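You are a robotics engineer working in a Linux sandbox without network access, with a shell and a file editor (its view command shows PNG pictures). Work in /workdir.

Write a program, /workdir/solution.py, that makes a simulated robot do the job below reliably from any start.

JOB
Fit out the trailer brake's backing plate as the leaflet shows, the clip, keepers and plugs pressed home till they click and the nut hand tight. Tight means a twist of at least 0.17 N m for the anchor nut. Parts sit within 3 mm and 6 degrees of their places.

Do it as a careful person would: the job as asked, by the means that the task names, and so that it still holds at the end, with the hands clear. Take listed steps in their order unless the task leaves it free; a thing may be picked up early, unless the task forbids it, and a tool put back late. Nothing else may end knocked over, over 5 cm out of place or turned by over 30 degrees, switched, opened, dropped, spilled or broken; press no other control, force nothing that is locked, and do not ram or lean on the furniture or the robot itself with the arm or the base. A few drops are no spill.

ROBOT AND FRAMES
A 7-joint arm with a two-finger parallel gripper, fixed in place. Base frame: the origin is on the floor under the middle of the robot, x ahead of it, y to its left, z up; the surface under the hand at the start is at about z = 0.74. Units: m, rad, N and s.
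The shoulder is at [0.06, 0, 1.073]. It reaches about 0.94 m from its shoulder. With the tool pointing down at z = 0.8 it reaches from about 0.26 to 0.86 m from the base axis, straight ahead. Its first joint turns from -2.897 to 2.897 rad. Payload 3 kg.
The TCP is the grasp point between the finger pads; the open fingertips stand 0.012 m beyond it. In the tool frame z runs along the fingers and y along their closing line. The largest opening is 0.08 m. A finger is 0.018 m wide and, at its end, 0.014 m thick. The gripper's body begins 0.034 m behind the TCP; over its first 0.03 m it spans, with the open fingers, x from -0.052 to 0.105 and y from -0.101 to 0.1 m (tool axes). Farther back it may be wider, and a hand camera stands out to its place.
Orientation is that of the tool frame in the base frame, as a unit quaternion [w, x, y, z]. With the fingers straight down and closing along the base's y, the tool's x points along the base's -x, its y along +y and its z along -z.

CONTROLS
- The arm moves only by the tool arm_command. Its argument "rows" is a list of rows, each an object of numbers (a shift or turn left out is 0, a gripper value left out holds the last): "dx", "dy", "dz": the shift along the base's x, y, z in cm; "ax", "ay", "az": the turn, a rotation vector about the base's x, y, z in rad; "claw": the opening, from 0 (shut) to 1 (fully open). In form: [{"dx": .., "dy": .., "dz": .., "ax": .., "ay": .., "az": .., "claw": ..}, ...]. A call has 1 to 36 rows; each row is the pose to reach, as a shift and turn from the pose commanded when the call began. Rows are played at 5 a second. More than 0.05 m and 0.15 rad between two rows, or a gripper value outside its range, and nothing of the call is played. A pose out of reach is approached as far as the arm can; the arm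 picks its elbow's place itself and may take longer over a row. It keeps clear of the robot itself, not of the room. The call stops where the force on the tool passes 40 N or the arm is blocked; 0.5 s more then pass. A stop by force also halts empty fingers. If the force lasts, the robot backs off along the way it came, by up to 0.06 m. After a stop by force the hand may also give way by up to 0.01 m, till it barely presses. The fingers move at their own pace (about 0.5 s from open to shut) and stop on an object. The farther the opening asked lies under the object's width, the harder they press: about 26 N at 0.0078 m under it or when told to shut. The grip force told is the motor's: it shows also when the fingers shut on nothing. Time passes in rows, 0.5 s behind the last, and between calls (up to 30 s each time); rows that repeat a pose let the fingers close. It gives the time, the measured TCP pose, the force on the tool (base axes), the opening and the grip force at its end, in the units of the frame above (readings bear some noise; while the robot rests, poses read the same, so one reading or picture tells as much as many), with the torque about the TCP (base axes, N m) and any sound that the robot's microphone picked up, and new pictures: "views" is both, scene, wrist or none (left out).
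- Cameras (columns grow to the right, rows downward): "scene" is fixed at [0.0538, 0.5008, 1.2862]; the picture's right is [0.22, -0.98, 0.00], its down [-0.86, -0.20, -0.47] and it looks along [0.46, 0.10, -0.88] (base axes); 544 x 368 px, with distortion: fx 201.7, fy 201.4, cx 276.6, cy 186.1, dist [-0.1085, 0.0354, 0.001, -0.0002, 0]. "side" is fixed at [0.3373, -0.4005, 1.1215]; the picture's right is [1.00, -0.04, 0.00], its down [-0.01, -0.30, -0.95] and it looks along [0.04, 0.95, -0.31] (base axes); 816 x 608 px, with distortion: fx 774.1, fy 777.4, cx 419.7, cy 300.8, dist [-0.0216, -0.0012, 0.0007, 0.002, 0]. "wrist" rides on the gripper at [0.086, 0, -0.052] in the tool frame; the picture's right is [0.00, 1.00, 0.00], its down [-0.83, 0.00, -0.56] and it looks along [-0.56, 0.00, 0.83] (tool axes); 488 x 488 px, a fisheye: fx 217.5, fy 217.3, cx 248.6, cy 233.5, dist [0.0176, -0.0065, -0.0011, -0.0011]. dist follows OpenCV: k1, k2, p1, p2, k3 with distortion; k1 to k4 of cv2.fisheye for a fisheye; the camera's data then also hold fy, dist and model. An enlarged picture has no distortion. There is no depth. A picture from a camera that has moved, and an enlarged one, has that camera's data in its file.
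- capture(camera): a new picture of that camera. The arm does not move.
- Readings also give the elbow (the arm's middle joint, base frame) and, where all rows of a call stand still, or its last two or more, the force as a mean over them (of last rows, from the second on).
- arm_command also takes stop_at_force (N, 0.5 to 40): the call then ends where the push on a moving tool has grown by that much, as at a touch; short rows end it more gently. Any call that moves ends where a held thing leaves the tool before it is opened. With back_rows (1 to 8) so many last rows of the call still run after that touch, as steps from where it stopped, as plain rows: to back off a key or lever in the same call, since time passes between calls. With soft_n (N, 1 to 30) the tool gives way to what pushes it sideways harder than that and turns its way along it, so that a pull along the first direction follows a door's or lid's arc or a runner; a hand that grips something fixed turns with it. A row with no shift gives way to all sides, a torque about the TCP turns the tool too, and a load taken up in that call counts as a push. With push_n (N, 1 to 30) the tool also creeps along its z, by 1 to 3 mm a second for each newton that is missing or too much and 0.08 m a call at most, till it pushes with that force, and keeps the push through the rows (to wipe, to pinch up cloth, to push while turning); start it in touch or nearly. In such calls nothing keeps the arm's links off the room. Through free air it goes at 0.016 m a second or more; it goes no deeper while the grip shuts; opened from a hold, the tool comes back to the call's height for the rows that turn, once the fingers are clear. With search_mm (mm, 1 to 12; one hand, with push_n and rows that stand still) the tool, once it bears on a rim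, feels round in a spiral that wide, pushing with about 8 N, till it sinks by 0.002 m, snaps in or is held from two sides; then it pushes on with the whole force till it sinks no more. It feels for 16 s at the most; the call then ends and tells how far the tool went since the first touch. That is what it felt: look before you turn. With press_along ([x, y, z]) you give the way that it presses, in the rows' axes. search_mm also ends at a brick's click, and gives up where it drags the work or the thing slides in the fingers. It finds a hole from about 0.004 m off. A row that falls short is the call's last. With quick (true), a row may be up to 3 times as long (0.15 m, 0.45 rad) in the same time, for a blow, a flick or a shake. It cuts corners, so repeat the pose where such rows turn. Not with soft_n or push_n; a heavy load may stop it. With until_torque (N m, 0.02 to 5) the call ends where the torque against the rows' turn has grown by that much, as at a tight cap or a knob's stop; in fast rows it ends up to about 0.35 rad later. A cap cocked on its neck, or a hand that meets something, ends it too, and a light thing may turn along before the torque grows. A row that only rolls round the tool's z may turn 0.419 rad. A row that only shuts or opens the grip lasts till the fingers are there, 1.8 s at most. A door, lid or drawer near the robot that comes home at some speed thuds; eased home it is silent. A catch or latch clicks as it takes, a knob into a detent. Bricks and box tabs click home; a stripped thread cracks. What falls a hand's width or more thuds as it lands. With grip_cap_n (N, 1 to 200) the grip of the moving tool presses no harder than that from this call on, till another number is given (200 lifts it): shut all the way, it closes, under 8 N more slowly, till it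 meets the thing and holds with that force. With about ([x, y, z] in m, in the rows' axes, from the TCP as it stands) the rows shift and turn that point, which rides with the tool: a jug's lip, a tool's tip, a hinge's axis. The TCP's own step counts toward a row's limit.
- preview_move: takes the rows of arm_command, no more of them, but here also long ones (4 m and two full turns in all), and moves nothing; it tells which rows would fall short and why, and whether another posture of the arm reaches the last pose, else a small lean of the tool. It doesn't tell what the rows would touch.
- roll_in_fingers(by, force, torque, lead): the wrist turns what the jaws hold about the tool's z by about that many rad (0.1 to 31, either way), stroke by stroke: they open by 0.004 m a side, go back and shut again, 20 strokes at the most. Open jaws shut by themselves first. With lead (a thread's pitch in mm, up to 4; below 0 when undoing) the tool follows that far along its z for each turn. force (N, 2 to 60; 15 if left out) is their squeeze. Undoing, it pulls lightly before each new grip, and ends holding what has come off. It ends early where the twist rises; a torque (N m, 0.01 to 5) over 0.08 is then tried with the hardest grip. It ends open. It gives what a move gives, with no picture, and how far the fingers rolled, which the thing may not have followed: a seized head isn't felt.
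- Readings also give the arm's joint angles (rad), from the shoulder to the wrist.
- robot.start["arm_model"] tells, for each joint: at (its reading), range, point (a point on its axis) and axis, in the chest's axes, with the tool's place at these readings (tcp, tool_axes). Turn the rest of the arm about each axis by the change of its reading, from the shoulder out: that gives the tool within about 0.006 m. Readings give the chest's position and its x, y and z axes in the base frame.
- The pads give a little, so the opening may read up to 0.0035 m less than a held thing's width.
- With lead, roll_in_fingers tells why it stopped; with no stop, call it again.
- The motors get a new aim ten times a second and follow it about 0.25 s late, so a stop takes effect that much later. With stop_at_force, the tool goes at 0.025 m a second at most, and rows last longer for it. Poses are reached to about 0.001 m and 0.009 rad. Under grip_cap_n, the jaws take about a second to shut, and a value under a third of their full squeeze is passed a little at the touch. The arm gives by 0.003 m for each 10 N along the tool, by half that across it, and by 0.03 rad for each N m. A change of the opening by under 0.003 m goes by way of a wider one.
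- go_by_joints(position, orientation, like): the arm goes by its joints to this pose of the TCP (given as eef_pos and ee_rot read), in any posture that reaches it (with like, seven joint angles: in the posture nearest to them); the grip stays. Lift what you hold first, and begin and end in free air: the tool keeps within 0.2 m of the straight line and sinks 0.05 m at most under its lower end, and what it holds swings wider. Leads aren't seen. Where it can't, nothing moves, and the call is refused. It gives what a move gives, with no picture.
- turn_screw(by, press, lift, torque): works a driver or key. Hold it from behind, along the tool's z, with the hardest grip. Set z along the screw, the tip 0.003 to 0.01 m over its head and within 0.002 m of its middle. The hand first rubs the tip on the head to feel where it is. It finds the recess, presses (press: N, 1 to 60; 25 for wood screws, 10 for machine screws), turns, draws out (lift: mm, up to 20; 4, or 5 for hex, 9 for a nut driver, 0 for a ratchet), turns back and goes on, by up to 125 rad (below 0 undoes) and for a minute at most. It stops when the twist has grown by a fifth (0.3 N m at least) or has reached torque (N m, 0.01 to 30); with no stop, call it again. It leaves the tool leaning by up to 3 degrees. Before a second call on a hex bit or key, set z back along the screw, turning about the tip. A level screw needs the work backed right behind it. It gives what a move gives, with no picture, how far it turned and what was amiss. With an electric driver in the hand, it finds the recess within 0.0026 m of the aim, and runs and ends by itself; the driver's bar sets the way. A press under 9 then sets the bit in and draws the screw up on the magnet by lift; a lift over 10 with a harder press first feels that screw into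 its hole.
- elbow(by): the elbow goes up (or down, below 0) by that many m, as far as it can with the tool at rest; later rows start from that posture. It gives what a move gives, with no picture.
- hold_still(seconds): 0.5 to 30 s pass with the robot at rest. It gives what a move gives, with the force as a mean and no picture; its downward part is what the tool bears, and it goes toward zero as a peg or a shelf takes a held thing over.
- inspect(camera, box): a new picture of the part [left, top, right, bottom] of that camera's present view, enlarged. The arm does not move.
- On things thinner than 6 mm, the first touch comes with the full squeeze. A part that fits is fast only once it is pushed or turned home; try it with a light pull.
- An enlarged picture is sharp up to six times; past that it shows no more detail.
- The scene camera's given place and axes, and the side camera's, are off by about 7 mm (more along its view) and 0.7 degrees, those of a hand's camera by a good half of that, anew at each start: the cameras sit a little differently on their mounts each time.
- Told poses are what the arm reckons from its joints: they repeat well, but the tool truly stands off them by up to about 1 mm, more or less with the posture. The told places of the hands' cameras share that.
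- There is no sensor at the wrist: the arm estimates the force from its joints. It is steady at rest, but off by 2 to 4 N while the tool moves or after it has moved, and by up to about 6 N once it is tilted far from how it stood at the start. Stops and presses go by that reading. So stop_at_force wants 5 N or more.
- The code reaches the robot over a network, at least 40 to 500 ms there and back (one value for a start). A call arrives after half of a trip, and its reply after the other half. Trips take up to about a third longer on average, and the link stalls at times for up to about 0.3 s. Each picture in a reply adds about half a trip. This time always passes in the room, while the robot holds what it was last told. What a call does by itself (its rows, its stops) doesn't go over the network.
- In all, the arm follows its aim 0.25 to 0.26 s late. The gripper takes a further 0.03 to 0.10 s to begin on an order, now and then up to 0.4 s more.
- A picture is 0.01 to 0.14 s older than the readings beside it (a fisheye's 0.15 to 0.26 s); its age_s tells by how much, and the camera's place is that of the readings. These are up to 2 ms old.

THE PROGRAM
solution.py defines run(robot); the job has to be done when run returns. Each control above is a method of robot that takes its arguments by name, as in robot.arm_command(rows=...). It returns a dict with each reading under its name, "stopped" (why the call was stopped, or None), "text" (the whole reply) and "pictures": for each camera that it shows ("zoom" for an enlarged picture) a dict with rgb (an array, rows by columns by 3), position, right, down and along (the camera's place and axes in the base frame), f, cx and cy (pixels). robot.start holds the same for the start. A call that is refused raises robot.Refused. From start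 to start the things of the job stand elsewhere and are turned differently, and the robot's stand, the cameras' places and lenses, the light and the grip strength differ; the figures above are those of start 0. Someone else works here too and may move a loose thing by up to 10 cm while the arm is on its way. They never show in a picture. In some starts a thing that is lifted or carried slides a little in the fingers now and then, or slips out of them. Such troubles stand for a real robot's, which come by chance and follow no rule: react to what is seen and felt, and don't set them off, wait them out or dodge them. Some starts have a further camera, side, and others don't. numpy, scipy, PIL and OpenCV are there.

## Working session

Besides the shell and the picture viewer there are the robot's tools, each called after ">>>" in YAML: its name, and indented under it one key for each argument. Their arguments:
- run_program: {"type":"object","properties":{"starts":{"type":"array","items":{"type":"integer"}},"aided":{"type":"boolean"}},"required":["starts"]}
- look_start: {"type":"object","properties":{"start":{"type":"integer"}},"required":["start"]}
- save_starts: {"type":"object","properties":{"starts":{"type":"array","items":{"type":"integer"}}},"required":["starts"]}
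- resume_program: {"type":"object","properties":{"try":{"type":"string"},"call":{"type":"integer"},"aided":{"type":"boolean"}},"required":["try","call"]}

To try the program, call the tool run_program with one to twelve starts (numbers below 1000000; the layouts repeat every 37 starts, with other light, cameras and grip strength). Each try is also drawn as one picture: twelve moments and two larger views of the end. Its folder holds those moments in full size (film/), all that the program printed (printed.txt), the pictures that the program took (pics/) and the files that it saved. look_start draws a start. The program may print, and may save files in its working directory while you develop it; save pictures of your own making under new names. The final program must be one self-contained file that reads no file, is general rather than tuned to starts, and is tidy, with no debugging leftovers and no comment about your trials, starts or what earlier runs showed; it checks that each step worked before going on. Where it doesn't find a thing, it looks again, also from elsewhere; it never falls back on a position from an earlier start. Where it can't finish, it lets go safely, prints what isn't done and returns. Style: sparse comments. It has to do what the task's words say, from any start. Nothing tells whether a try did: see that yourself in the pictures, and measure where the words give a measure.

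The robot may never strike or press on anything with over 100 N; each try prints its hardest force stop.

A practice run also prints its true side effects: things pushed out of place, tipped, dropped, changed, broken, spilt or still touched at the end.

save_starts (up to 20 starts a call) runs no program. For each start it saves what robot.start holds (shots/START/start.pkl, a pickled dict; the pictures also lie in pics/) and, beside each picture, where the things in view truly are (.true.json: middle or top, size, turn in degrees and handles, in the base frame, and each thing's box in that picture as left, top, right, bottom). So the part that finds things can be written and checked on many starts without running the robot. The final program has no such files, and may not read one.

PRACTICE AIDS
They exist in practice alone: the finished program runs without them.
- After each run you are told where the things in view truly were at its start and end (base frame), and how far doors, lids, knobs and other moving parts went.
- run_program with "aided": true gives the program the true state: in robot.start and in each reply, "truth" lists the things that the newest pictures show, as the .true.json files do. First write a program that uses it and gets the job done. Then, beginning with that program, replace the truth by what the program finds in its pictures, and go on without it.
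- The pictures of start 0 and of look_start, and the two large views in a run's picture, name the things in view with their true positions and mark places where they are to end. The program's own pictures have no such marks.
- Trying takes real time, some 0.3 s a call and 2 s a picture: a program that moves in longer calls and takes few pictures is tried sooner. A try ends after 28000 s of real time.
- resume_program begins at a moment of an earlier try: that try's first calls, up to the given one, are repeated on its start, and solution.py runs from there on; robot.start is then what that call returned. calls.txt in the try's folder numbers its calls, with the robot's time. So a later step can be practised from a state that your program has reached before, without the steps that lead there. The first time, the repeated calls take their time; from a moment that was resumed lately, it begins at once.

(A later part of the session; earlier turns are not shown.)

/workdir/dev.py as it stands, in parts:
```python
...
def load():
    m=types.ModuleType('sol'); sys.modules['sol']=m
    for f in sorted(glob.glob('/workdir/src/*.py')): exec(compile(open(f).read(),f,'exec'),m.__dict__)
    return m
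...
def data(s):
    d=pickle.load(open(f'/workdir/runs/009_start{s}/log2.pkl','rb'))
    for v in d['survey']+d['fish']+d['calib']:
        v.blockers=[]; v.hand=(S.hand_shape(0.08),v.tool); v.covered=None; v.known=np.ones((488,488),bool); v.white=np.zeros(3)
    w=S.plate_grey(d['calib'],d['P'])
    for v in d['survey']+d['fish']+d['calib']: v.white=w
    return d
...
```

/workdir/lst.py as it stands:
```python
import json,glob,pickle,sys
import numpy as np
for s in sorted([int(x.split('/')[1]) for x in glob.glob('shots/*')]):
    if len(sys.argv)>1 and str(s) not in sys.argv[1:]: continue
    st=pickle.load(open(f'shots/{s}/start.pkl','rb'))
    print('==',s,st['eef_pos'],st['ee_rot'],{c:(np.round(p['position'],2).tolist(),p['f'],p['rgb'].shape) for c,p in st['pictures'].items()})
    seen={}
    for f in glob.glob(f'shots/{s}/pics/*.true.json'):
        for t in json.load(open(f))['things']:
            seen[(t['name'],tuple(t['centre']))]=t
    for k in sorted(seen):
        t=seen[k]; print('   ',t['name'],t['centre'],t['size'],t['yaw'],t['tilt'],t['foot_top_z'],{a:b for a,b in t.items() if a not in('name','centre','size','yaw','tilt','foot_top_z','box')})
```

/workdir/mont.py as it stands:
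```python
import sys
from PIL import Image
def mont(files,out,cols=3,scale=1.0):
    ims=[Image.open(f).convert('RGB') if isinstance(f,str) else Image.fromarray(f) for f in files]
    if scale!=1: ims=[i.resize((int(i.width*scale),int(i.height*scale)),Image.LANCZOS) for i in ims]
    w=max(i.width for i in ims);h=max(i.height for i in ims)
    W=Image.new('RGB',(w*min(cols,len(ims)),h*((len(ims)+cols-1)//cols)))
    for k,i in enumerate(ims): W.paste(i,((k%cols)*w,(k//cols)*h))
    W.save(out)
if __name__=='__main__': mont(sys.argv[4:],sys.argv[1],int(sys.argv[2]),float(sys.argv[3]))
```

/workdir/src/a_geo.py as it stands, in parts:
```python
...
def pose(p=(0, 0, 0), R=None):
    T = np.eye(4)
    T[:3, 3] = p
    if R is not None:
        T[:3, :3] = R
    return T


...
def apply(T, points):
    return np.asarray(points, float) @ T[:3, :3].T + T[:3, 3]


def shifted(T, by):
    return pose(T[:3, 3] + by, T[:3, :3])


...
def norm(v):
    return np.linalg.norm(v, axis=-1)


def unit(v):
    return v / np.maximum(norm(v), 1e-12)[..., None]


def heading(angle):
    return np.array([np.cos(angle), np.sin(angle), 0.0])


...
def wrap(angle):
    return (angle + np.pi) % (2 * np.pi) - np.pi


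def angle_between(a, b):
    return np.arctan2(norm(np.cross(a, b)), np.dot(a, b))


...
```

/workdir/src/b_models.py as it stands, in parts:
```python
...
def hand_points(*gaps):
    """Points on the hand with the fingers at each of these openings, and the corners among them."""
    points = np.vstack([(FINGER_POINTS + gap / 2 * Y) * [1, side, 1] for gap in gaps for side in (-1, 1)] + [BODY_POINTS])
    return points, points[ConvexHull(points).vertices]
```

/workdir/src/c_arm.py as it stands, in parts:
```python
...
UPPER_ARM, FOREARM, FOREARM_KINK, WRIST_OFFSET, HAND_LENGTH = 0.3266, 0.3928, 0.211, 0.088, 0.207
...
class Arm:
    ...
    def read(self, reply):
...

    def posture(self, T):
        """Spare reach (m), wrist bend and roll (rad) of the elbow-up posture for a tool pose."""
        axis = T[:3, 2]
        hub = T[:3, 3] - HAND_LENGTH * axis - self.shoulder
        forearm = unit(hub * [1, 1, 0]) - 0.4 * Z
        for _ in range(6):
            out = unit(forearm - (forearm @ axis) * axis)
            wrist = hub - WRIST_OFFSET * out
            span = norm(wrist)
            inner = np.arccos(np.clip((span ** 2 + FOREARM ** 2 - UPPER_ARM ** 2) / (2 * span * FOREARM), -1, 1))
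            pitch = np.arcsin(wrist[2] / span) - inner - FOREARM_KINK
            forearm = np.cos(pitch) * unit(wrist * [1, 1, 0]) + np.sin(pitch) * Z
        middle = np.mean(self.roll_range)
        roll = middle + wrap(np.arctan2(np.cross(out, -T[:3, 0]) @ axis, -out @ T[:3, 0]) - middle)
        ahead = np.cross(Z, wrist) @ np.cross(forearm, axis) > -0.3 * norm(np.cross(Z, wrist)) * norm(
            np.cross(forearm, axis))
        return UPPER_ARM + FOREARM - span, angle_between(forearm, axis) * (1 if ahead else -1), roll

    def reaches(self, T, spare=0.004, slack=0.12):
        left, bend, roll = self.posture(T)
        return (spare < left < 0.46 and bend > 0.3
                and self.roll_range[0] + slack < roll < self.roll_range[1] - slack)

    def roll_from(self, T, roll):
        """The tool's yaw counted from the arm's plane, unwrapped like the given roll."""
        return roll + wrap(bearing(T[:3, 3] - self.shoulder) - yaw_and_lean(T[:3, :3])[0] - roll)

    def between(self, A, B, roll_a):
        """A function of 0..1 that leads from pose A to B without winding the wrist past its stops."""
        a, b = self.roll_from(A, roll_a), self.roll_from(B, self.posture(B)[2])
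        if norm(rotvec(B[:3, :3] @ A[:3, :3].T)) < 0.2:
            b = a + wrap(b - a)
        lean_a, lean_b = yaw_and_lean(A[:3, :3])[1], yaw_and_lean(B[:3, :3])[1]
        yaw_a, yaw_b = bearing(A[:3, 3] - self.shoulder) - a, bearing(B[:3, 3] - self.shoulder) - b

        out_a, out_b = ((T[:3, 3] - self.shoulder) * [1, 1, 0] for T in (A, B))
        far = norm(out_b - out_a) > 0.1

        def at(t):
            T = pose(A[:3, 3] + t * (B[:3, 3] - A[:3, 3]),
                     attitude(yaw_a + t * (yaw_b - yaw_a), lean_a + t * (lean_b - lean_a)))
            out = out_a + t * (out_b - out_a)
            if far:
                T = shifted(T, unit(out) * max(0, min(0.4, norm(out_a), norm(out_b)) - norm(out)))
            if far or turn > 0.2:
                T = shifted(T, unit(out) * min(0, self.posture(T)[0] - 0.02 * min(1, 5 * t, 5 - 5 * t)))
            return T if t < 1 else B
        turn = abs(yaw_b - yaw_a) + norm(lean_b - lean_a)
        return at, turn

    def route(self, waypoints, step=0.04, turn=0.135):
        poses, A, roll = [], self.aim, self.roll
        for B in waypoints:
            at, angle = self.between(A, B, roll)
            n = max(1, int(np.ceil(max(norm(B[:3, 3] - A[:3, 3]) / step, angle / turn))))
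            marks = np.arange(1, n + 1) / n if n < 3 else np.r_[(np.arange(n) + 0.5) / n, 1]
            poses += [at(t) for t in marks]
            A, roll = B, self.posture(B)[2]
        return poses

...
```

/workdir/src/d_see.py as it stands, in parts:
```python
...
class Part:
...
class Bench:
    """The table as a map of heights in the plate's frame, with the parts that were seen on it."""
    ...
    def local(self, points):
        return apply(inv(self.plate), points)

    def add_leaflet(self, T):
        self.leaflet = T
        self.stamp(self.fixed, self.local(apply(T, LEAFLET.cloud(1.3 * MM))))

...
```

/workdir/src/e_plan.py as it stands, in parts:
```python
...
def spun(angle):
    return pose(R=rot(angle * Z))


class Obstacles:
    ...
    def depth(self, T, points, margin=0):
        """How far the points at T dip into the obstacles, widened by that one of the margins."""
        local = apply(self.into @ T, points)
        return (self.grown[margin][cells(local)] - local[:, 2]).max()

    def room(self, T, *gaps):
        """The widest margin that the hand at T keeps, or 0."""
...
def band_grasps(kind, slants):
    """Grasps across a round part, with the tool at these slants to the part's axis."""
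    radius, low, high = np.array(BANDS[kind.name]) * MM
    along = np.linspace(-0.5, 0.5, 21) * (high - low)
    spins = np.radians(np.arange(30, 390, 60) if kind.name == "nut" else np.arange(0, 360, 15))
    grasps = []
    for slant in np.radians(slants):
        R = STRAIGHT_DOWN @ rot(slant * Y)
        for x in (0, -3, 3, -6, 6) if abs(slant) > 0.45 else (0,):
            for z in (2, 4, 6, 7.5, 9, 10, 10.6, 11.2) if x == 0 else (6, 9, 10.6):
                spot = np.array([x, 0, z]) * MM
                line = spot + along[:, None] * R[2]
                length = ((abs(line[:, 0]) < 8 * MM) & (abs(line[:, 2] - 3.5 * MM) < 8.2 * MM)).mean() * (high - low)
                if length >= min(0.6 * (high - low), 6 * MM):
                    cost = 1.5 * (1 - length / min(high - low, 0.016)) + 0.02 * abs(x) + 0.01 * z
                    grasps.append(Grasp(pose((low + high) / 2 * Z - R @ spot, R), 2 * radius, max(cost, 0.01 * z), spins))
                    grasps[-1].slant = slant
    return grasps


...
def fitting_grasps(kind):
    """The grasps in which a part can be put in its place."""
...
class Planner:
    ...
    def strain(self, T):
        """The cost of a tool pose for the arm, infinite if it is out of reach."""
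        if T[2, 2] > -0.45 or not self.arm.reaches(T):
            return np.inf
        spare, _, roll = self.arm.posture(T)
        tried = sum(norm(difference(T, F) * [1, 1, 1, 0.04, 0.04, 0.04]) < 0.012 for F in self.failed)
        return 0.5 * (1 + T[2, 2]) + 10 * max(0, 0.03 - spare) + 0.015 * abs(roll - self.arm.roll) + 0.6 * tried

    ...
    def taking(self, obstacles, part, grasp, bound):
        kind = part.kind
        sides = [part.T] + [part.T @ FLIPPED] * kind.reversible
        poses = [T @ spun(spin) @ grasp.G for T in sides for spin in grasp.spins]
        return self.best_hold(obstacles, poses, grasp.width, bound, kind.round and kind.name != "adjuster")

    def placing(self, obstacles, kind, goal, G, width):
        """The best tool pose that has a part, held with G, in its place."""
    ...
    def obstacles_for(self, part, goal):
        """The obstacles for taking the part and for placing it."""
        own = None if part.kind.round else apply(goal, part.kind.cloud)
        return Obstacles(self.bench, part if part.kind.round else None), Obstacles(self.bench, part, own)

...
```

```bash
cd /workdir && ls runs/005_start0/pics/*.png | wc -l; cat runs/005_start0/solution.py | head -40; python3 - <<'E'
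from dev import *
ims=[np.array(Image.open(f).convert('RGB')) for f in sorted(glob.glob('runs/005_start0/pics/01[1-4]_zoom.png'))]
print([i.shape for i in ims])
Image.fromarray(np.vstack([np.hstack(ims[:2]),np.hstack(ims[2:4])])).save('tmp/l.png')
E
```

```text
13
import sys; sys.path.insert(0,'/workdir')
from base import *
def run(robot):
    print(os.getcwd(), [m for m in dir(robot) if not m.startswith('_')])
    a=Arm(robot)
    c=np.array([0.345,0.505,0.77])
    t=time.time()
    for yaw in (0.785,0.785+1.3,0.785-1.3):
        R=down(yaw)
        o=a.move(c+[0,0,0.16]-R@[-0.03,0,0],R)
        print(o['text'],a.err(),time.time()-t)
        print({k:v for k,v in o.items() if k!='text'})
        p=a.shot('full'); print(time.time()-t)
        p=a.shot('z',[150,150,350,350]); print({k:v for k,v in p.items() if k not in('rgb','truth')},p['rgb'].shape,time.time()-t)
    p=a.shot('z',[200,280,290,370]); print({k:v for k,v in p.items() if k not in('rgb','truth')},p['rgb'].shape,time.time()-t)
    p=a.shot('z',[20,150,200,250]); print({k:v for k,v in p.items() if k not in('rgb','truth')},p['rgb'].shape,time.time()-t)
    p=a.shot('z',[44,44,444,444]); print({k:v for k,v in p.items() if k not in('rgb','truth')},p['rgb'].shape,time.time()-t)
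    print(robot.capture(camera='wrist'))
    a.dump()
[(488, 488, 3), (488, 488, 3), (488, 488, 3), (488, 488, 3)]
```

```bash
cd /workdir && python3 - <<'E'
from dev import *
ims=[np.array(Image.open(f).convert('RGB')) for f in sorted(glob.glob('runs/004_start0/pics/00[1-9]_zoom.png'))]
print([i.shape for i in ims])
ims=[cv2.resize(i,(540,int(540*i.shape[0]/i.shape[1]))) for i in ims]
h=max(i.shape[0] for i in ims)
ims=[np.pad(i,((0,h-i.shape[0]),(0,0),(0,0))) for i in ims]
Image.fromarray(np.vstack([np.hstack(ims[k:k+3]) for k in (0,3,6)])).save('tmp/l.png')
E
```

```text
[(606, 816, 3), (606, 816, 3), (606, 816, 3), (606, 816, 3), (606, 816, 3), (606, 816, 3), (606, 816, 3), (606, 816, 3), (606, 816, 3)]
```

View /workdir/tmp/l.png

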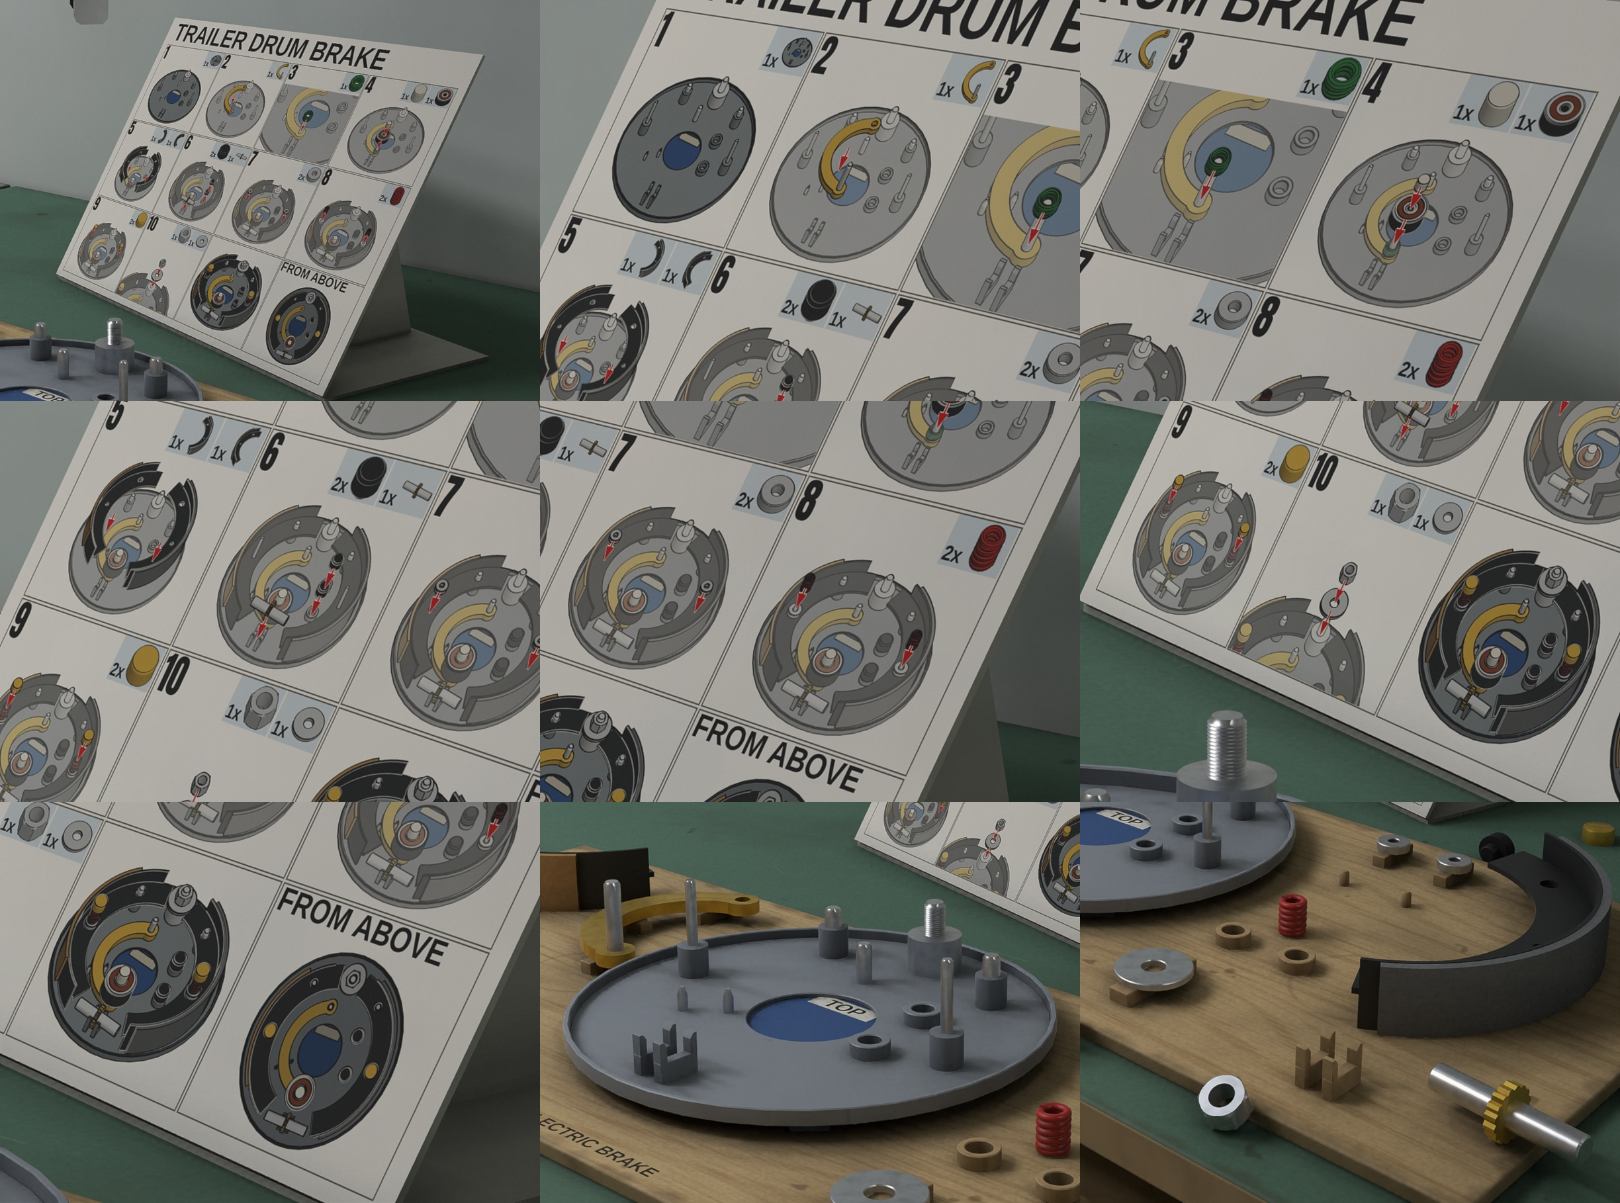

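```bash
cd /workdir && rm -f tmp/*.png && export OMP_NUM_THREADS=1 && python3 t9.py 0 13
```

```text
== 0
lever[1] t1/0 a195 c0.7 0.2s; green spring[0] t0/0 z8 c0.0 0.2s; magnet[0] t0/0 z3 c0.0 0.2s; 
  clip[180] REGRASP tool 50/31 -> part 99 at [-0.26 -0.15 -0.  ] c2.4 1.8s

  clip[90] REGRASP tool 50/31 -> part 9 at [-0.26 -0.15 -0.  ] c0.3 0.9s
clip[0] t0/0 z7 c0.0 0.2s; brown shoe[2] t2/0 a167 c0.3 0.2s; grey shoe[1] t1/0 a13 c0.3 0.2s; 
  plug[90] REGRASP tool 0/1 -> part 89 at [-0.29 -0.07 -0.  ] c2.0 1.8s

  plug[90] REGRASP tool 50/34 -> part 6 at [-0.29 -0.07 -0.  ] c0.3 0.9s
plug[0] t8/8 z5 c0.3 0.5s; 
  plug[90] REGRASP tool 50/34 -> part 6 at [ 0.5  -0.04 -0.01] c0.3 0.8s
plug[0] t0/0 z12 c0.1 0.4s; 
  adjuster[89] REGRASP tool 11/11 -> part 89 at [ 0.46 -0.12 -0.01] c0.0 4.2s

  adjuster[90] REGRASP tool 10/11 -> part 89 at [ 0.46 -0.12 -0.01] c0.0 3.6s

  adjuster[90] REGRASP tool 10/11 -> part 89 at [ 0.46 -0.12 -0.01] c0.0 3.6s

  adjuster[90] REGRASP tool 10/11 -> part 89 at [ 0.46 -0.12 -0.01] c0.0 3.7s

  adjuster[90] REGRASP tool 10/11 -> part 89 at [ 0.46 -0.12 -0.01] c0.0 3.4s
seat[0] t0/0 z11 c0.3 0.5s; seat[0] t0/0 z11 c0.3 0.4s; red spring[0] t0/0 z6 c0.1 0.1s; red spring[0] t0/0 z2 c0.1 0.2s; keeper[0] t0/0 z9 c0.0 0.2s; keeper[0] t0/0 z9 c0.0 0.2s; 
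  washer[0] REGRASP tool 5/1 -> part 4 at [ 0.33 -0.01 -0.01] c0.1 2.6s
washer[0] t0/0 z11 c0.0 0.2s; 
  nut[28] REGRASP tool 16/29 -> part 1 at [ 0.43 -0.16 -0.01] c0.1 0.8s

  nut[0] REGRASP tool 5/5 -> part 0 at [ 0.43 -0.16 -0.01] c0.1 0.9s

  nut[0] REGRASP tool 5/5 -> part 0 at [ 0.43 -0.16 -0.01] c0.1 0.9s

  nut[0] REGRASP tool 5/5 -> part 0 at [ 0.43 -0.16 -0.01] c0.1 0.8s

  nut[0] REGRASP tool 5/5 -> part 0 at [ 0.43 -0.16 -0.01] c0.1 0.9s

== 13
lever[1] t1/0 a195 c0.7 0.2s; green spring[0] t8/8 z9 c0.0 0.3s; magnet[0] t0/0 z3 c0.0 0.2s; clip[0] t0/0 z7 c0.0 0.2s; brown shoe[2] t2/0 a167 c0.3 0.2s; 
  grey shoe [6] NO PLAN [0.345 0.139 0.008]
plug[0] t8/8 z5 c0.3 0.5s; plug[0] t0/0 z12 c0.0 0.4s; adjuster[91] t1/0 z20 c0.0 0.2s; 
  seat[0] REGRASP tool 10/4 -> part 6 at [-0.29 -0.05 -0.01] c0.2 3.4s
seat[0] t0/0 z11 c0.3 0.2s; 
  seat[0] REGRASP tool 5/4 -> part 1 at [-0.29 -0.05 -0.01] c0.2 2.4s
seat[0] t0/0 z11 c0.6 0.2s; red spring[0] t16/16 z6 c0.1 0.4s; red spring[0] t0/0 z2 c0.1 0.2s; keeper[0] t0/0 z7 c0.0 0.2s; keeper[0] t0/0 z9 c0.0 0.2s; washer[0] t0/0 z4 c0.1 0.2s; 
  nut[0] REGRASP tool 5/5 -> part 0 at [-0.26 -0.15 -0.01] c0.1 0.9s

  nut[0] REGRASP tool 5/5 -> part 0 at [-0.26 -0.15 -0.01] c0.1 1.0s

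  nut[0] REGRASP tool 5/5 -> part 0 at [-0.26 -0.15 -0.01] c0.1 1.0s

  nut[0] REGRASP tool 5/5 -> part 0 at [-0.26 -0.15 -0.01] c0.1 1.0s

  nut[0] REGRASP tool 5/5 -> part 0 at [-0.26 -0.15 -0.01] c0.1 1.1s
```

```bash
cd /workdir && export OMP_NUM_THREADS=1 && cat > t10.py <<'E'
from dev import *
from sol import *
class R:
    def __init__(s,n): s.start=pickle.load(open(f'shots/{n}/start.pkl','rb'))
def at(x,y,z,Rm=None): return pose(np.array([x,y,z])*MM,Rm)
s=13
d=data(s); bench=Bench(d['P']); L,ps=pickle.load(open(f'tmp/stock{s}.pkl','rb')); bench.add_leaflet(L); bench.parts=[Part(KINDS[n],T) for n,T in ps]
arm=Arm(R(s)); pl=Planner(arm,bench)
for p in bench.parts: print(p.kind.name, np.round(bench.local(p.centre)*1e3,1), np.round(bench.gap(p.kind,p.T)*1e3,1), np.round(np.degrees(angle_between(p.T[:3,2],Z))))
p=[p for p in bench.parts if p.kind.name=='nut'][0]
[q for q in bench.parts if q.kind.name=='washer'][0].T=d['P']@at(*STUD,23.8)
goal=d['P']@at(*STUD,31.4)
here,there=pl.obstacles_for(p,goal)
for g in fitting_grasps(p.kind):
    print(np.round(inv(g.G)[:3,3]*1e3,1),g.cost,pl.taking(here,p,g,4)[0],pl.placing(there,p.kind,goal,g.G,g.width)[0])
E
python3 t10.py
```

```text
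grey shoe [345.5 138.5   7.7] 3.4 6.0
brown shoe [-297.    34.2    8.3] -0.0 2.0
lever [-186.5   47.8   21.8] -0.6 1.0
magnet [-188.1  -98.2   -1.7] 0.0 0.0
washer [ 170.2 -124.6   -2.2] -0.1 0.0
adjuster [325.9 -99.    1.9] -0.0 91.0
keeper [348.2 -29.9  -6. ] 0.3 0.0
keeper [176.8 -74.8  -6.3] -0.0 0.0
red spring [108.  174.4 -10. ] -0.1 0.0
red spring [ 214.4 -153.2   -0.9] -0.0 0.0
green spring [ -79.  -178.1   -5.7] -0.1 0.0
seat [215.2 110.8  -1. ] 0.0 0.0
seat [167.8 110.3  -1.2] -0.2 0.0
clip [-379.5   76.2   -4.9] 0.0 0.0
plug [ 220.1 -101.2   -2.2] -0.0 0.0
plug [171.9   6.7  -2.2] -0.0 0.0
nut [  58.2 -175.7   -5.7] 0.0 0.0
[0. 0. 2.] 0.02 4 9
[0. 0. 4.] 0.04 4 9
[0. 0. 6.] 0.06 4 9
[0.  0.  7.5] 0.21785714285714286 4 0.00047648043424274256
[0. 0. 9.] 0.4471428571428572 4 0.00047648150439722755
[ 0.  0. 10.] 0.6 4 0.0004764822270780361
[ 0.   0.  10.6] 0.6774285714285714 4 0.0004764826641902092
```

```bash
cd /workdir && export OMP_NUM_THREADS=1 && cat >> t10.py <<'E'
g=fitting_grasps(p.kind)[3]
print(p.T, g.G)
for spin in g.spins:
    T=p.T@spun(spin)@g.G
    print(np.round(bench.local(T[:3,3])*1e3,1),T[2,2],here.room(T,g.width+0.008,g.width),here.depth(T,hand_points(g.width)[1]),pl.strain(T),arm.posture(T))
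E
python3 t10.py | tail -15
```

```text
[ 0.  0. 10.] 0.6 4 0.0004764822270780361
[ 0.   0.  10.6] 0.6774285714285714 4 0.0004764826641902092
[[ 0.99954611  0.03012609  0.0000021   0.52213019]
 [-0.03012609  0.99954611 -0.0000004   0.17673408]
 [-0.00000211  0.00000033  1.          0.75471159]
 [ 0.          0.          0.          1.        ]] [[-1.      0.      0.      0.    ]
 [ 0.      1.      0.      0.    ]
 [ 0.      0.     -1.      0.0075]
 [ 0.      0.      0.      1.    ]]
[  58.2 -175.7    1.8] -0.9999999999977158 0.007 -0.0015035250888439412 inf (np.float64(0.299720738536259), np.float64(0.2850449299215043), np.float64(-0.1283166183920721))
[  58.2 -175.7    1.8] -0.9999999999977158 0.007 -0.001502218496226759 inf (np.float64(0.299720738536259), np.float64(0.2850449299215043), np.float64(-1.17551416958867))
[  58.2 -175.7    1.8] -0.9999999999977158 0.007 -0.0015008634110922087 inf (np.float64(0.299720738536259), np.float64(0.2850449299215043), np.float64(-2.222711720785268))
[  58.2 -175.7    1.8] -0.9999999999977158 0.007 -0.001503525088843943 inf (np.float64(0.299720738536259), np.float64(0.2850449299215043), np.float64(-3.2699092719818657))
[  58.2 -175.7    1.8] -0.9999999999977158 0.007 -0.0015022184962267607 inf (np.float64(0.299720738536259), np.float64(0.2850449299215043), np.float64(1.966078484001124))
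[  58.2 -175.7    1.8] -0.9999999999977158 0.007 -0.001500863411092207 inf (np.float64(0.299720738536259), np.float64(0.2850449299215043), np.float64(0.9188809328045258))
```

```bash
cd /workdir && python3 - <<'E'
from dev import *
s=pickle.load(open('shots/0/start.pkl','rb'))
m=s['arm_model']
for k,v in m.items(): print(k,np.round(np.array(v),3).tolist())
E
head -30 runs/009_start13/log.txt
```

```text
at [0.783, -0.317, 0.029, 2.41, 0.011, 1.049, 0.805]
range [[-2.862, 2.862], [-1.728, 1.728], [-2.862, 2.862], [0.105, 3.037], [-2.862, 2.862], [-0.576, 3.124], [-3.648, 2.077]]
point [[0.06, 0.0, 0.0], [0.06, 0.0, 0.0], [-0.01, -0.07, 0.3], [0.044, -0.012, 0.326], [0.302, 0.258, 0.206], [0.302, 0.258, 0.206], [0.363, 0.322, 0.099]]
axis [[0.0, 0.0, 1.0], [-0.706, 0.708, 0.0], [-0.221, -0.22, 0.95], [-0.725, 0.688, -0.009], [0.6, 0.626, -0.499], [-0.721, 0.693, 0.001], [-0.001, 0.0, -1.0]]
[0.60182047 0.33867767 0.758     ] 43.47049603929686
True None [0.161 0.923 1.51 ] 1.473 [ 0.1  0.1  0.3  2.4  0.5 -1.4]
True None [0.072 1.342 0.469] 0.489 [ 0.1 -0.2 -0.1  2.8 -3.2 -1.7]
True None [ 0.187  0.847 -0.417] -0.363 [-0.3  0.   0.3  2.6 -3.4  2.7]
True None [ 0.164  0.976 -1.725] -1.635 [-0.2  0.3  0.  -3.3  1.7  2.6]
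True None [ 0.204  0.727 -1.939] -1.827 [ 0.2  0.1  0.  -0.1 -8.9 -3.4]
True None [ 0.154  0.933 -3.1  ] -2.929 [-0.1 -0.8 -0.2  1.9  2.3  0.6]
   [605.67 341.86 760.55] [  0.01  -0.   -45.45] [ 1.16  1.4  -1.7  -1.98 -8.11 -0.68] [0.71, 0.69, 0.72, 0.76, 0.71, 0.73]
True None 0.1 [ 0.083  1.288 -1.032] -0.908 [ 0.1  0.5 -0.5  1.2  3.1  0.2]
True None 0.1 [ 0.147  1.101 -1.269] -1.185 [ 0.6 -0.3  0.4  1.1  2.9  0.4]
True None 0.1 [ 0.154  1.002 -1.565] -1.503 [-0.4 -0.  -0.1  1.1  2.5  0.3]
True None 0.1 [ 0.102  1.006 -1.877] -1.826 [ 0.1  0.1 -0.2 -0.9 -4.8  1.8]
True None 0 [ 0.035  1.031 -2.03 ] -2.005 [ 0.1  0.4  0.3 -1.1  1.6 -4.5]Traceback (most recent call last):
    return bound(*args, **kwds)
numpy._core._exceptions._UFuncOutputCastingError: Cannot cast ufunc 'multiply' output from dtype('float64') to dtype('bool') with casting rule 'same_kind'

During handling of the above exception, another exception occurred:

Traceback (most recent call last):
  File "<stdin>", line 4, in <module>
numpy._core._exceptions._UFuncOutputCastingError: Cannot cast ufunc 'multiply' output from dtype('float64') to dtype('bool') with casting rule 'same_kind'
```

```bash
cd /workdir && python3 - <<'E'
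import re
p='src/c_arm.py'; s=open(p).read()
a=s.index('    def posture(self, T):'); b=s.index('    def roll_from(')
s=s[:a]+'''    def posture(self, T):
        """Spare reach (m) of the elbow-up posture for a tool pose, and its wrist's bend, sway and roll (rad)."""
        axis = T[:3, 2]
        hub = T[:3, 3] - HAND_LENGTH * axis - self.shoulder
        out = outward = unit(np.cross(axis, np.cross(hub, Z)))
        across = np.cross(axis, outward)
        for _ in range(5):
            wrist = hub - WRIST_OFFSET * out
            span = norm(wrist)
            inner = np.arccos(np.clip((span ** 2 + FOREARM ** 2 - UPPER_ARM ** 2) / (2 * span * FOREARM), -1, 1))
            pitch = np.arcsin(wrist[2] / span) - inner - FOREARM_KINK
            forearm = np.cos(pitch) * unit(wrist * [1, 1, 0]) + np.sin(pitch) * Z
            bend = np.arctan2(forearm @ outward, forearm @ axis)
            sway = np.arctan2(forearm @ across, max(forearm @ outward, 0) + 0.1)
            out = rot(sway * axis) @ outward
        middle = np.mean(self.roll_range)
        roll = middle + wrap(np.arctan2(np.cross(out, -T[:3, 0]) @ axis, -out @ T[:3, 0]) - middle)
        return UPPER_ARM + FOREARM - span, bend, sway, roll

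    def reaches(self, T, spare=0.004, slack=0.15):
        left, bend, sway, roll = self.posture(T)
        slack += 0.3 * abs(sway)
        return (spare < left < 0.46 and bend > -0.3 and abs(sway) < (1.5 if bend > 0.2 else 0.9)
                and self.roll_range[0] + slack < roll < self.roll_range[1] - slack)

    def within_reach(self, T, spare=0.015):
        return shifted(T, unit((T[:3, 3] - self.shoulder) * [1, 1, 0]) * min(0, self.posture(T)[0] - spare))

'''+s[b:]
s=s.replace("self.roll_from(B, self.posture(B)[2])","self.roll_from(B, self.posture(B)[3])").replace("A, roll = B, self.posture(B)[2]","A, roll = B, self.posture(B)[3]")
s=s.replace("T = shifted(T, unit(out) * min(0, self.posture(T)[0] - 0.02 * min(1, 5 * t, 5 - 5 * t)))","T = self.within_reach(T, 0.02 * min(1, 5 * t, 5 - 5 * t))")
open(p,'w').write(s)
p='src/e_plan.py'; s=open(p).read()
s=s.replace('''        spare, _, roll = self.arm.posture(T)
''','''        spare, _, sway, roll = self.arm.posture(T)
''').replace("return 0.5 * (1 + T[2, 2]) + 10 * max(0, 0.03 - spare) + 0.015 * abs(roll - self.arm.roll) + 0.6 * tried",
"""return (0.5 * (1 + T[2, 2]) + 10 * max(0, 0.03 - spare) + 0.1 * sway ** 2 + 0.015 * abs(roll - self.arm.roll)
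                + 0.6 * tried)""")
s=s.replace('np.arange(30, 390, 60) if kind.name == "nut" else np.arange(0, 360, 15)','np.arange(0, 360, 60 if kind.name == "nut" else 15)')
open(p,'w').write(s)
E
cat >> t10.py <<'E'
for v in d['calib']+d['fish']: print(np.round(arm.posture(v.tool),3))
E
OMP_NUM_THREADS=1 python3 t10.py | tail -17; OMP_NUM_THREADS=1 python3 t9.py 0 13
```

```text
[  58.2 -175.7    1.8] -0.9999999999977158 0.007 -0.0015009860659278389 inf (np.float64(0.1275848674564073), np.float64(-0.6397389138065096), np.float64(-7.54890658897195e-06), np.float64(-2.746299800598767))
[  58.2 -175.7    1.8] -0.9999999999977158 0.007 -0.0015058975561326043 inf (np.float64(0.1275848674564073), np.float64(-0.6397389138065096), np.float64(-7.54890658897195e-06), np.float64(-3.793497351795364))
[  58.2 -175.7    1.8] -0.9999999999977158 0.007 -0.0015006255756980624 inf (np.float64(0.1275848674564073), np.float64(-0.6397389138065096), np.float64(-7.54890658897195e-06), np.float64(1.442490404187624))
[  58.2 -175.7    1.8] -0.9999999999977158 0.007 -0.0015009860659278406 inf (np.float64(0.1275848674564073), np.float64(-0.6397389138065096), np.float64(-7.54890658897195e-06), np.float64(0.3952928529910267))
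[  58.2 -175.7    1.8] -0.9999999999977158 0.007 -0.001505897556132606 inf (np.float64(0.1275848674564073), np.float64(-0.6397389138065096), np.float64(-7.54890658897195e-06), np.float64(-0.6519046982055707))
[  58.2 -175.7    1.8] -0.9999999999977158 0.007 -0.001500625575698064 inf (np.float64(0.1275848674564073), np.float64(-0.6397389138065096), np.float64(-7.54890658897195e-06), np.float64(-1.699102249402169))
[-0.013 -1.491 -0.003 -1.628]
[-0.092 -1.662  0.153 -2.794]
[ 0.014 -1.286 -0.002 -3.559]
[-0.008 -1.524 -0.193  1.758]
[ 0.032 -1.117  0.499  0.543]
[-0.019 -1.491 -0.004  0.042]
[-0.084 -1.639 -0.185  2.236]
[-0.022 -1.596 -0.101  1.86 ]
[-0.017 -1.53   0.167  1.27 ]
[-0.071 -1.45   0.336  0.8  ]
[-0.138 -1.314  0.536  0.402]
== 0

  lever [1] NO PLAN [-0.186  0.048  0.022]

  green spring[0] REGRASP tool 30/32 -> part 2 at [-0.43 -0.16 -0.01] c0.2 1.8s

  green spring[0] REGRASP tool 35/32 -> part 3 at [-0.43 -0.16 -0.01] c0.2 2.3s

  green spring[0] REGRASP tool 35/32 -> part 3 at [-0.43 -0.16 -0.01] c0.2 2.3s

  green spring[0] REGRASP tool 35/32 -> part 3 at [-0.43 -0.16 -0.01] c0.2 2.2s

  green spring[0] REGRASP tool 35/32 -> part 3 at [-0.43 -0.16 -0.01] c0.2 2.2s
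magnet[0] t24/24 z7 c0.1 0.7s; 
  clip[180] REGRASP tool 50/31 -> part 99 at [-0.26 -0.15 -0.  ] c2.4 1.6s

  clip[90] REGRASP tool 25/23 -> part 92 at [-0.26 -0.15 -0.  ] c2.1 1.3s

  clip[90] REGRASP tool 25/23 -> part 92 at [-0.26 -0.15 -0.  ] c2.1 1.2s

  clip[90] REGRASP tool 25/23 -> part 92 at [-0.26 -0.15 -0.  ] c2.1 1.3s

  clip[90] REGRASP tool 25/23 -> part 92 at [-0.26 -0.15 -0.  ] c2.1 1.2s

  brown shoe [2] NO PLAN [-0.358  0.063  0.008]
grey shoe[1] t25/24 a350 c0.3 0.2s; 
  plug[90] REGRASP tool 35/35 -> part 90 at [-0.29 -0.07 -0.  ] c2.2 1.4s

  plug[90] REGRASP tool 30/29 -> part 91 at [-0.29 -0.07 -0.  ] c2.1 1.5s

  plug[90] REGRASP tool 30/29 -> part 91 at [-0.29 -0.07 -0.  ] c2.1 1.4s

  plug[90] REGRASP tool 30/29 -> part 91 at [-0.29 -0.07 -0.  ] c2.1 1.5s

  plug[90] REGRASP tool 30/29 -> part 91 at [-0.29 -0.07 -0.  ] c2.1 1.5s

  plug [90] NO PLAN [ 0.422 -0.027 -0.01 ]

  adjuster[89] REGRASP tool 18/14 -> part 94 at [ 0.46 -0.12 -0.01] c0.1 5.5s

  adjuster[90] REGRASP tool 15/14 -> part 89 at [ 0.46 -0.12 -0.01] c0.0 2.7s

  adjuster[90] REGRASP tool 15/14 -> part 89 at [ 0.46 -0.12 -0.01] c0.0 2.7s

  adjuster[90] REGRASP tool 15/14 -> part 89 at [ 0.46 -0.12 -0.01] c0.0 2.7s

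  adjuster[90] REGRASP tool 15/14 -> part 89 at [ 0.46 -0.12 -0.01] c0.0 2.7s

  seat[0] REGRASP tool 30/26 -> part 4 at [ 0.43 -0.08 -0.02] c0.4 3.3s

  seat [0] NO PLAN [ 0.432 -0.084 -0.018]

  seat [0] NO PLAN [ 0.168  0.11  -0.001]

  red spring[0] REGRASP tool 5/11 -> part 6 at [ 0.43 -0.16 -0.01] c0.2 3.1s

  red spring[0] REGRASP tool 15/14 -> part 1 at [ 0.43 -0.16 -0.01] c0.1 4.1s

  red spring[0] REGRASP tool 15/14 -> part 1 at [ 0.43 -0.16 -0.01] c0.1 4.2s

  red spring[0] REGRASP tool 15/14 -> part 1 at [ 0.43 -0.16 -0.01] c0.1 4.2s

  red spring[0] REGRASP tool 15/14 -> part 1 at [ 0.43 -0.16 -0.01] c0.1 4.2s

  red spring[0] REGRASP tool 40/38 -> part 2 at [ 0.43 -0.08 -0.01] c0.2 3.2s

  red spring[0] REGRASP tool 30/29 -> part 1 at [ 0.43 -0.08 -0.01] c0.2 4.3s

  red spring[0] REGRASP tool 30/29 -> part 1 at [ 0.43 -0.08 -0.01] c0.2 4.4s

  red spring[0] REGRASP tool 30/29 -> part 1 at [ 0.43 -0.08 -0.01] c0.2 4.2s

  red spring[0] REGRASP tool 30/29 -> part 1 at [ 0.43 -0.08 -0.01] c0.2 4.4s

  keeper [0] NO PLAN [ 0.244  0.255 -0.015]

  keeper[0] REGRASP tool 30/29 -> part 1 at [ 0.37  0.04 -0.01] c0.1 1.5s

  keeper[0] REGRASP tool 30/29 -> part 1 at [ 0.37  0.04 -0.01] c0.1 1.4s

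  keeper[0] REGRASP tool 30/29 -> part 1 at [ 0.37  0.04 -0.01] c0.1 1.4s

  keeper[0] REGRASP tool 30/29 -> part 1 at [ 0.37  0.04 -0.01] c0.1 1.4s

  keeper[0] REGRASP tool 30/29 -> part 1 at [ 0.37  0.04 -0.01] c0.1 1.4s

  washer[0] REGRASP tool 10/20 -> part 10 at [ 0.33 -0.01 -0.01] c0.4 4.8s

  washer [0] NO PLAN [ 0.328 -0.012 -0.01 ]

  nut[28] REGRASP tool 38/11 -> part 1 at [ 0.43 -0.16 -0.01] c0.1 2.5s

  nut[0] REGRASP tool 30/29 -> part 1 at [ 0.43 -0.16 -0.01] c0.1 1.2s

  nut[0] REGRASP tool 30/29 -> part 1 at [ 0.43 -0.16 -0.01] c0.1 1.2s

  nut[0] REGRASP tool 30/29 -> part 1 at [ 0.43 -0.16 -0.01] c0.1 1.1s

  nut[0] REGRASP tool 30/29 -> part 1 at [ 0.43 -0.16 -0.01] c0.1 1.1s

== 13

  lever [1] NO PLAN [-0.186  0.048  0.022]
green spring[0] t24/24 z11 c0.1 0.6s; magnet[0] t24/24 z7 c0.1 0.6s; 
  clip [0] NO PLAN [-0.38   0.076 -0.005]

  brown shoe[2] REGRASP tool 36/35 -> part 1 at [-0.25 -0.   -0.01] c0.2 0.6s
brown shoe[0] t24/24 a202 c0.4 0.3s; 
  grey shoe [6] NO PLAN [0.345 0.139 0.008]

  plug[0] REGRASP tool 30/29 -> part 1 at [-0.26 -0.13 -0.  ] c0.1 3.2s

  plug[0] REGRASP tool 20/20 -> part 0 at [-0.26 -0.13 -0.  ] c0.1 3.8s

  plug[0] REGRASP tool 20/20 -> part 0 at [-0.26 -0.13 -0.  ] c0.1 4.0s

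  plug[0] REGRASP tool 20/20 -> part 0 at [-0.26 -0.13 -0.  ] c0.1 4.0s

  plug[0] REGRASP tool 20/20 -> part 0 at [-0.26 -0.13 -0.  ] c0.1 4.2s

  plug [0] NO PLAN [ 0.172  0.007 -0.002]

  adjuster [91] NO PLAN [ 0.326 -0.099  0.002]

  seat [0] NO PLAN [ 0.215  0.111 -0.001]

  seat [0] NO PLAN [ 0.168  0.11  -0.001]

  red spring [0] NO PLAN [ 0.108  0.174 -0.01 ]

  red spring[0] REGRASP tool 30/29 -> part 1 at [-0.26 -0.15 -0.  ] c0.1 4.4s

  red spring[0] REGRASP tool 15/17 -> part 2 at [-0.26 -0.15 -0.  ] c0.1 4.7s

  red spring[0] REGRASP tool 15/17 -> part 2 at [-0.26 -0.15 -0.  ] c0.1 4.8s

  red spring[0] REGRASP tool 15/17 -> part 2 at [-0.26 -0.15 -0.  ] c0.1 4.5s

  red spring[0] REGRASP tool 15/17 -> part 2 at [-0.26 -0.15 -0.  ] c0.1 4.7s

  keeper[0] REGRASP tool 45/41 -> part 4 at [-0.26 -0.13 -0.01] c0.3 1.6s

  keeper[0] REGRASP tool 30/29 -> part 1 at [-0.26 -0.13 -0.01] c0.1 1.7s

  keeper[0] REGRASP tool 30/29 -> part 1 at [-0.26 -0.13 -0.01] c0.1 1.7s

  keeper[0] REGRASP tool 30/29 -> part 1 at [-0.26 -0.13 -0.01] c0.1 1.8s

  keeper[0] REGRASP tool 30/29 -> part 1 at [-0.26 -0.13 -0.01] c0.1 1.8s

  keeper [0] NO PLAN [ 0.177 -0.075 -0.006]

  washer[0] REGRASP tool 35/20 -> part 15 at [-0.26 -0.13 -0.  ] c0.5 2.7s

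  washer [0] NO PLAN [-0.264 -0.132 -0.01 ]

  nut[0] REGRASP tool 15/14 -> part 1 at [-0.26 -0.15 -0.01] c0.0 0.9s

  nut[0] REGRASP tool 15/14 -> part 1 at [-0.26 -0.15 -0.01] c0.0 0.9s

  nut[0] REGRASP tool 15/14 -> part 1 at [-0.26 -0.15 -0.01] c0.0 1.0s

  nut[0] REGRASP tool 15/14 -> part 1 at [-0.26 -0.15 -0.01] c0.0 1.0s

  nut[0] REGRASP tool 15/14 -> part 1 at [-0.26 -0.15 -0.01] c0.0 0.9s
```

```bash
cd /workdir && sed -i 's/np.cross(axis, np.cross(hub, Z))/np.cross(axis, np.cross(Z, hub))/' src/c_arm.py && OMP_NUM_THREADS=1 python3 t10.py | tail -11; OMP_NUM_THREADS=1 python3 t9.py 0 13 | grep -v '^$' | head -30
```

```text
[0.161 0.923 0.001 1.509]
[0.073 1.334 0.029 0.471]
[ 0.189  0.84   0.    -0.42 ]
[ 0.164  0.974  0.133 -1.71 ]
[ 0.205  0.711 -0.155 -1.945]
[ 0.155  0.934  0.002 -3.105]
[ 0.082  1.287 -0.052 -1.038]
[ 0.147  1.099 -0.099 -1.283]
[ 0.154  0.998 -0.125 -1.58 ]
[ 0.103  0.996 -0.118 -1.887]
[ 0.034  1.031 -0.161 -2.042]
== 0
lever[1] t1/0 a195 c0.7 0.2s; green spring[0] t0/0 z8 c0.0 0.2s; magnet[0] t0/0 z3 c0.0 0.2s; 
  clip[180] REGRASP tool 60/28 -> part 92 at [-0.26 -0.15 -0.  ] c2.2 1.6s
  clip[90] REGRASP tool 0/1 -> part 91 at [-0.26 -0.15 -0.  ] c2.0 1.4s
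  clip[90] REGRASP tool 0/1 -> part 91 at [-0.26 -0.15 -0.  ] c2.0 1.4s
  clip[90] REGRASP tool 0/1 -> part 91 at [-0.26 -0.15 -0.  ] c2.0 1.4s
  clip[90] REGRASP tool 0/1 -> part 91 at [-0.26 -0.15 -0.  ] c2.0 1.4s
brown shoe[2] t2/0 a167 c0.3 0.2s; grey shoe[1] t1/0 a13 c0.3 0.2s; 
  plug[90] REGRASP tool 0/1 -> part 89 at [-0.29 -0.07 -0.  ] c2.0 1.9s
  plug[90] REGRASP tool 50/34 -> part 6 at [-0.29 -0.07 -0.  ] c0.3 0.9s
plug[0] t8/8 z5 c0.3 0.6s; 
  plug[90] REGRASP tool 50/34 -> part 6 at [ 0.5  -0.04 -0.01] c0.3 0.8s
plug[0] t0/0 z12 c0.1 0.4s; adjuster[89] t1/0 z20 c0.0 0.2s; seat[0] t0/0 z11 c0.3 0.5s; seat[0] t0/0 z11 c0.3 0.4s; red spring[0] t0/0 z4 c0.1 0.2s; red spring[0] t0/0 z2 c0.1 0.2s; keeper[0] t0/0 z9 c0.0 0.2s; keeper[0] t0/0 z9 c0.0 0.2s; washer[0] t0/0 z4 c0.1 0.2s; 
  nut[28] REGRASP tool 2/29 -> part 1 at [ 0.43 -0.16 -0.01] c0.1 0.9s
nut[0] t0/0 z7 c0.0 0.2s; 
== 13
lever[1] t1/0 a195 c0.7 0.2s; green spring[0] t0/0 z7 c0.0 0.2s; magnet[0] t0/0 z3 c0.0 0.2s; clip[0] t0/0 z7 c0.0 0.2s; brown shoe[2] t2/0 a167 c0.3 0.2s; 
  grey shoe [6] NO PLAN [0.345 0.139 0.008]
plug[0] t8/8 z5 c0.3 0.5s; plug[0] t0/0 z12 c0.0 0.3s; adjuster[91] t1/0 z20 c0.0 0.2s; 
  seat[0] REGRASP tool 10/4 -> part 6 at [-0.29 -0.05 -0.01] c0.2 3.2s
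seat[0] t0/0 z11 c0.3 0.2s; 
  seat[0] REGRASP tool 5/4 -> part 1 at [-0.29 -0.05 -0.01] c0.2 2.4s
seat[0] t0/0 z11 c0.6 0.2s; red spring[0] t16/16 z6 c0.1 0.4s; red spring[0] t0/0 z2 c0.1 0.2s; keeper[0] t0/0 z7 c0.0 0.2s; keeper[0] t0/0 z9 c0.0 0.2s; washer[0] t0/0 z4 c0.1 0.2s; nut[0] t0/0 z8 c0.0 0.2s; 
```

```bash
cd /workdir && export OMP_NUM_THREADS=1 && cat > t10.py <<'E'
from dev import *
from sol import *
class R:
    def __init__(s,n): s.start=pickle.load(open(f'shots/{n}/start.pkl','rb'))
s=13
d=data(s); bench=Bench(d['P']); L,ps=pickle.load(open(f'tmp/stock{s}.pkl','rb')); bench.add_leaflet(L); bench.parts=[Part(KINDS[n],T) for n,T in ps]
arm=Arm(R(s)); pl=Planner(arm,bench)
p=bench.parts[0]
for a in range(-60,80,15):
    q=apply(p.T,0.1217*heading(np.radians(a))+0.035*Z); t=p.T[:3,:3]@heading(np.radians(a+90))
    print(a,np.round(bench.local(q)*1e3),round(norm((q-arm.shoulder)[:2]),3),round(np.degrees(angle_between(t,(q-arm.shoulder)*[1,1,0]))))
E
python3 t10.py; for s in 1 12 17; do python3 lst.py $s | grep -i shoe; done
```

```text
-60 [328. 248.  16.] 0.994 162
-45 [309. 223.  20.] 0.963 174
-30 [297. 194.  23.] 0.932 166
-15 [293. 162.  25.] 0.902 151
0 [297. 131.  27.] 0.877 135
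15 [309. 101.  29.] 0.858 118
30 [329.  76.  29.] 0.847 101
45 [354.  57.  28.] 0.846 84
60 [383.  45.  27.] 0.853 67
75 [415.  40.  24.] 0.87 51
    brown lined brake shoe [0.33, 0.614, 0.768] [0.108, 0.223, 0.04] -16.0 6 [0.736, 0.799] {}
    grey lined brake shoe [0.908, 0.111, 0.769] [0.108, 0.223, 0.04] 97.0 0 [0.749, 0.789] {}
    brown lined brake shoe [0.271, 0.601, 0.767] [0.108, 0.223, 0.04] 53.0 6 [0.738, 0.796] {}
    grey lined brake shoe [0.896, 0.164, 0.769] [0.108, 0.223, 0.04] 115.0 0 [0.749, 0.789] {}
    brown lined brake shoe [0.344, 0.701, 0.769] [0.108, 0.223, 0.04] 84.0 0 [0.749, 0.789] {}
    grey lined brake shoe [0.894, 0.19, 0.766] [0.108, 0.223, 0.04] -99.0 5 [0.738, 0.794] {}
```

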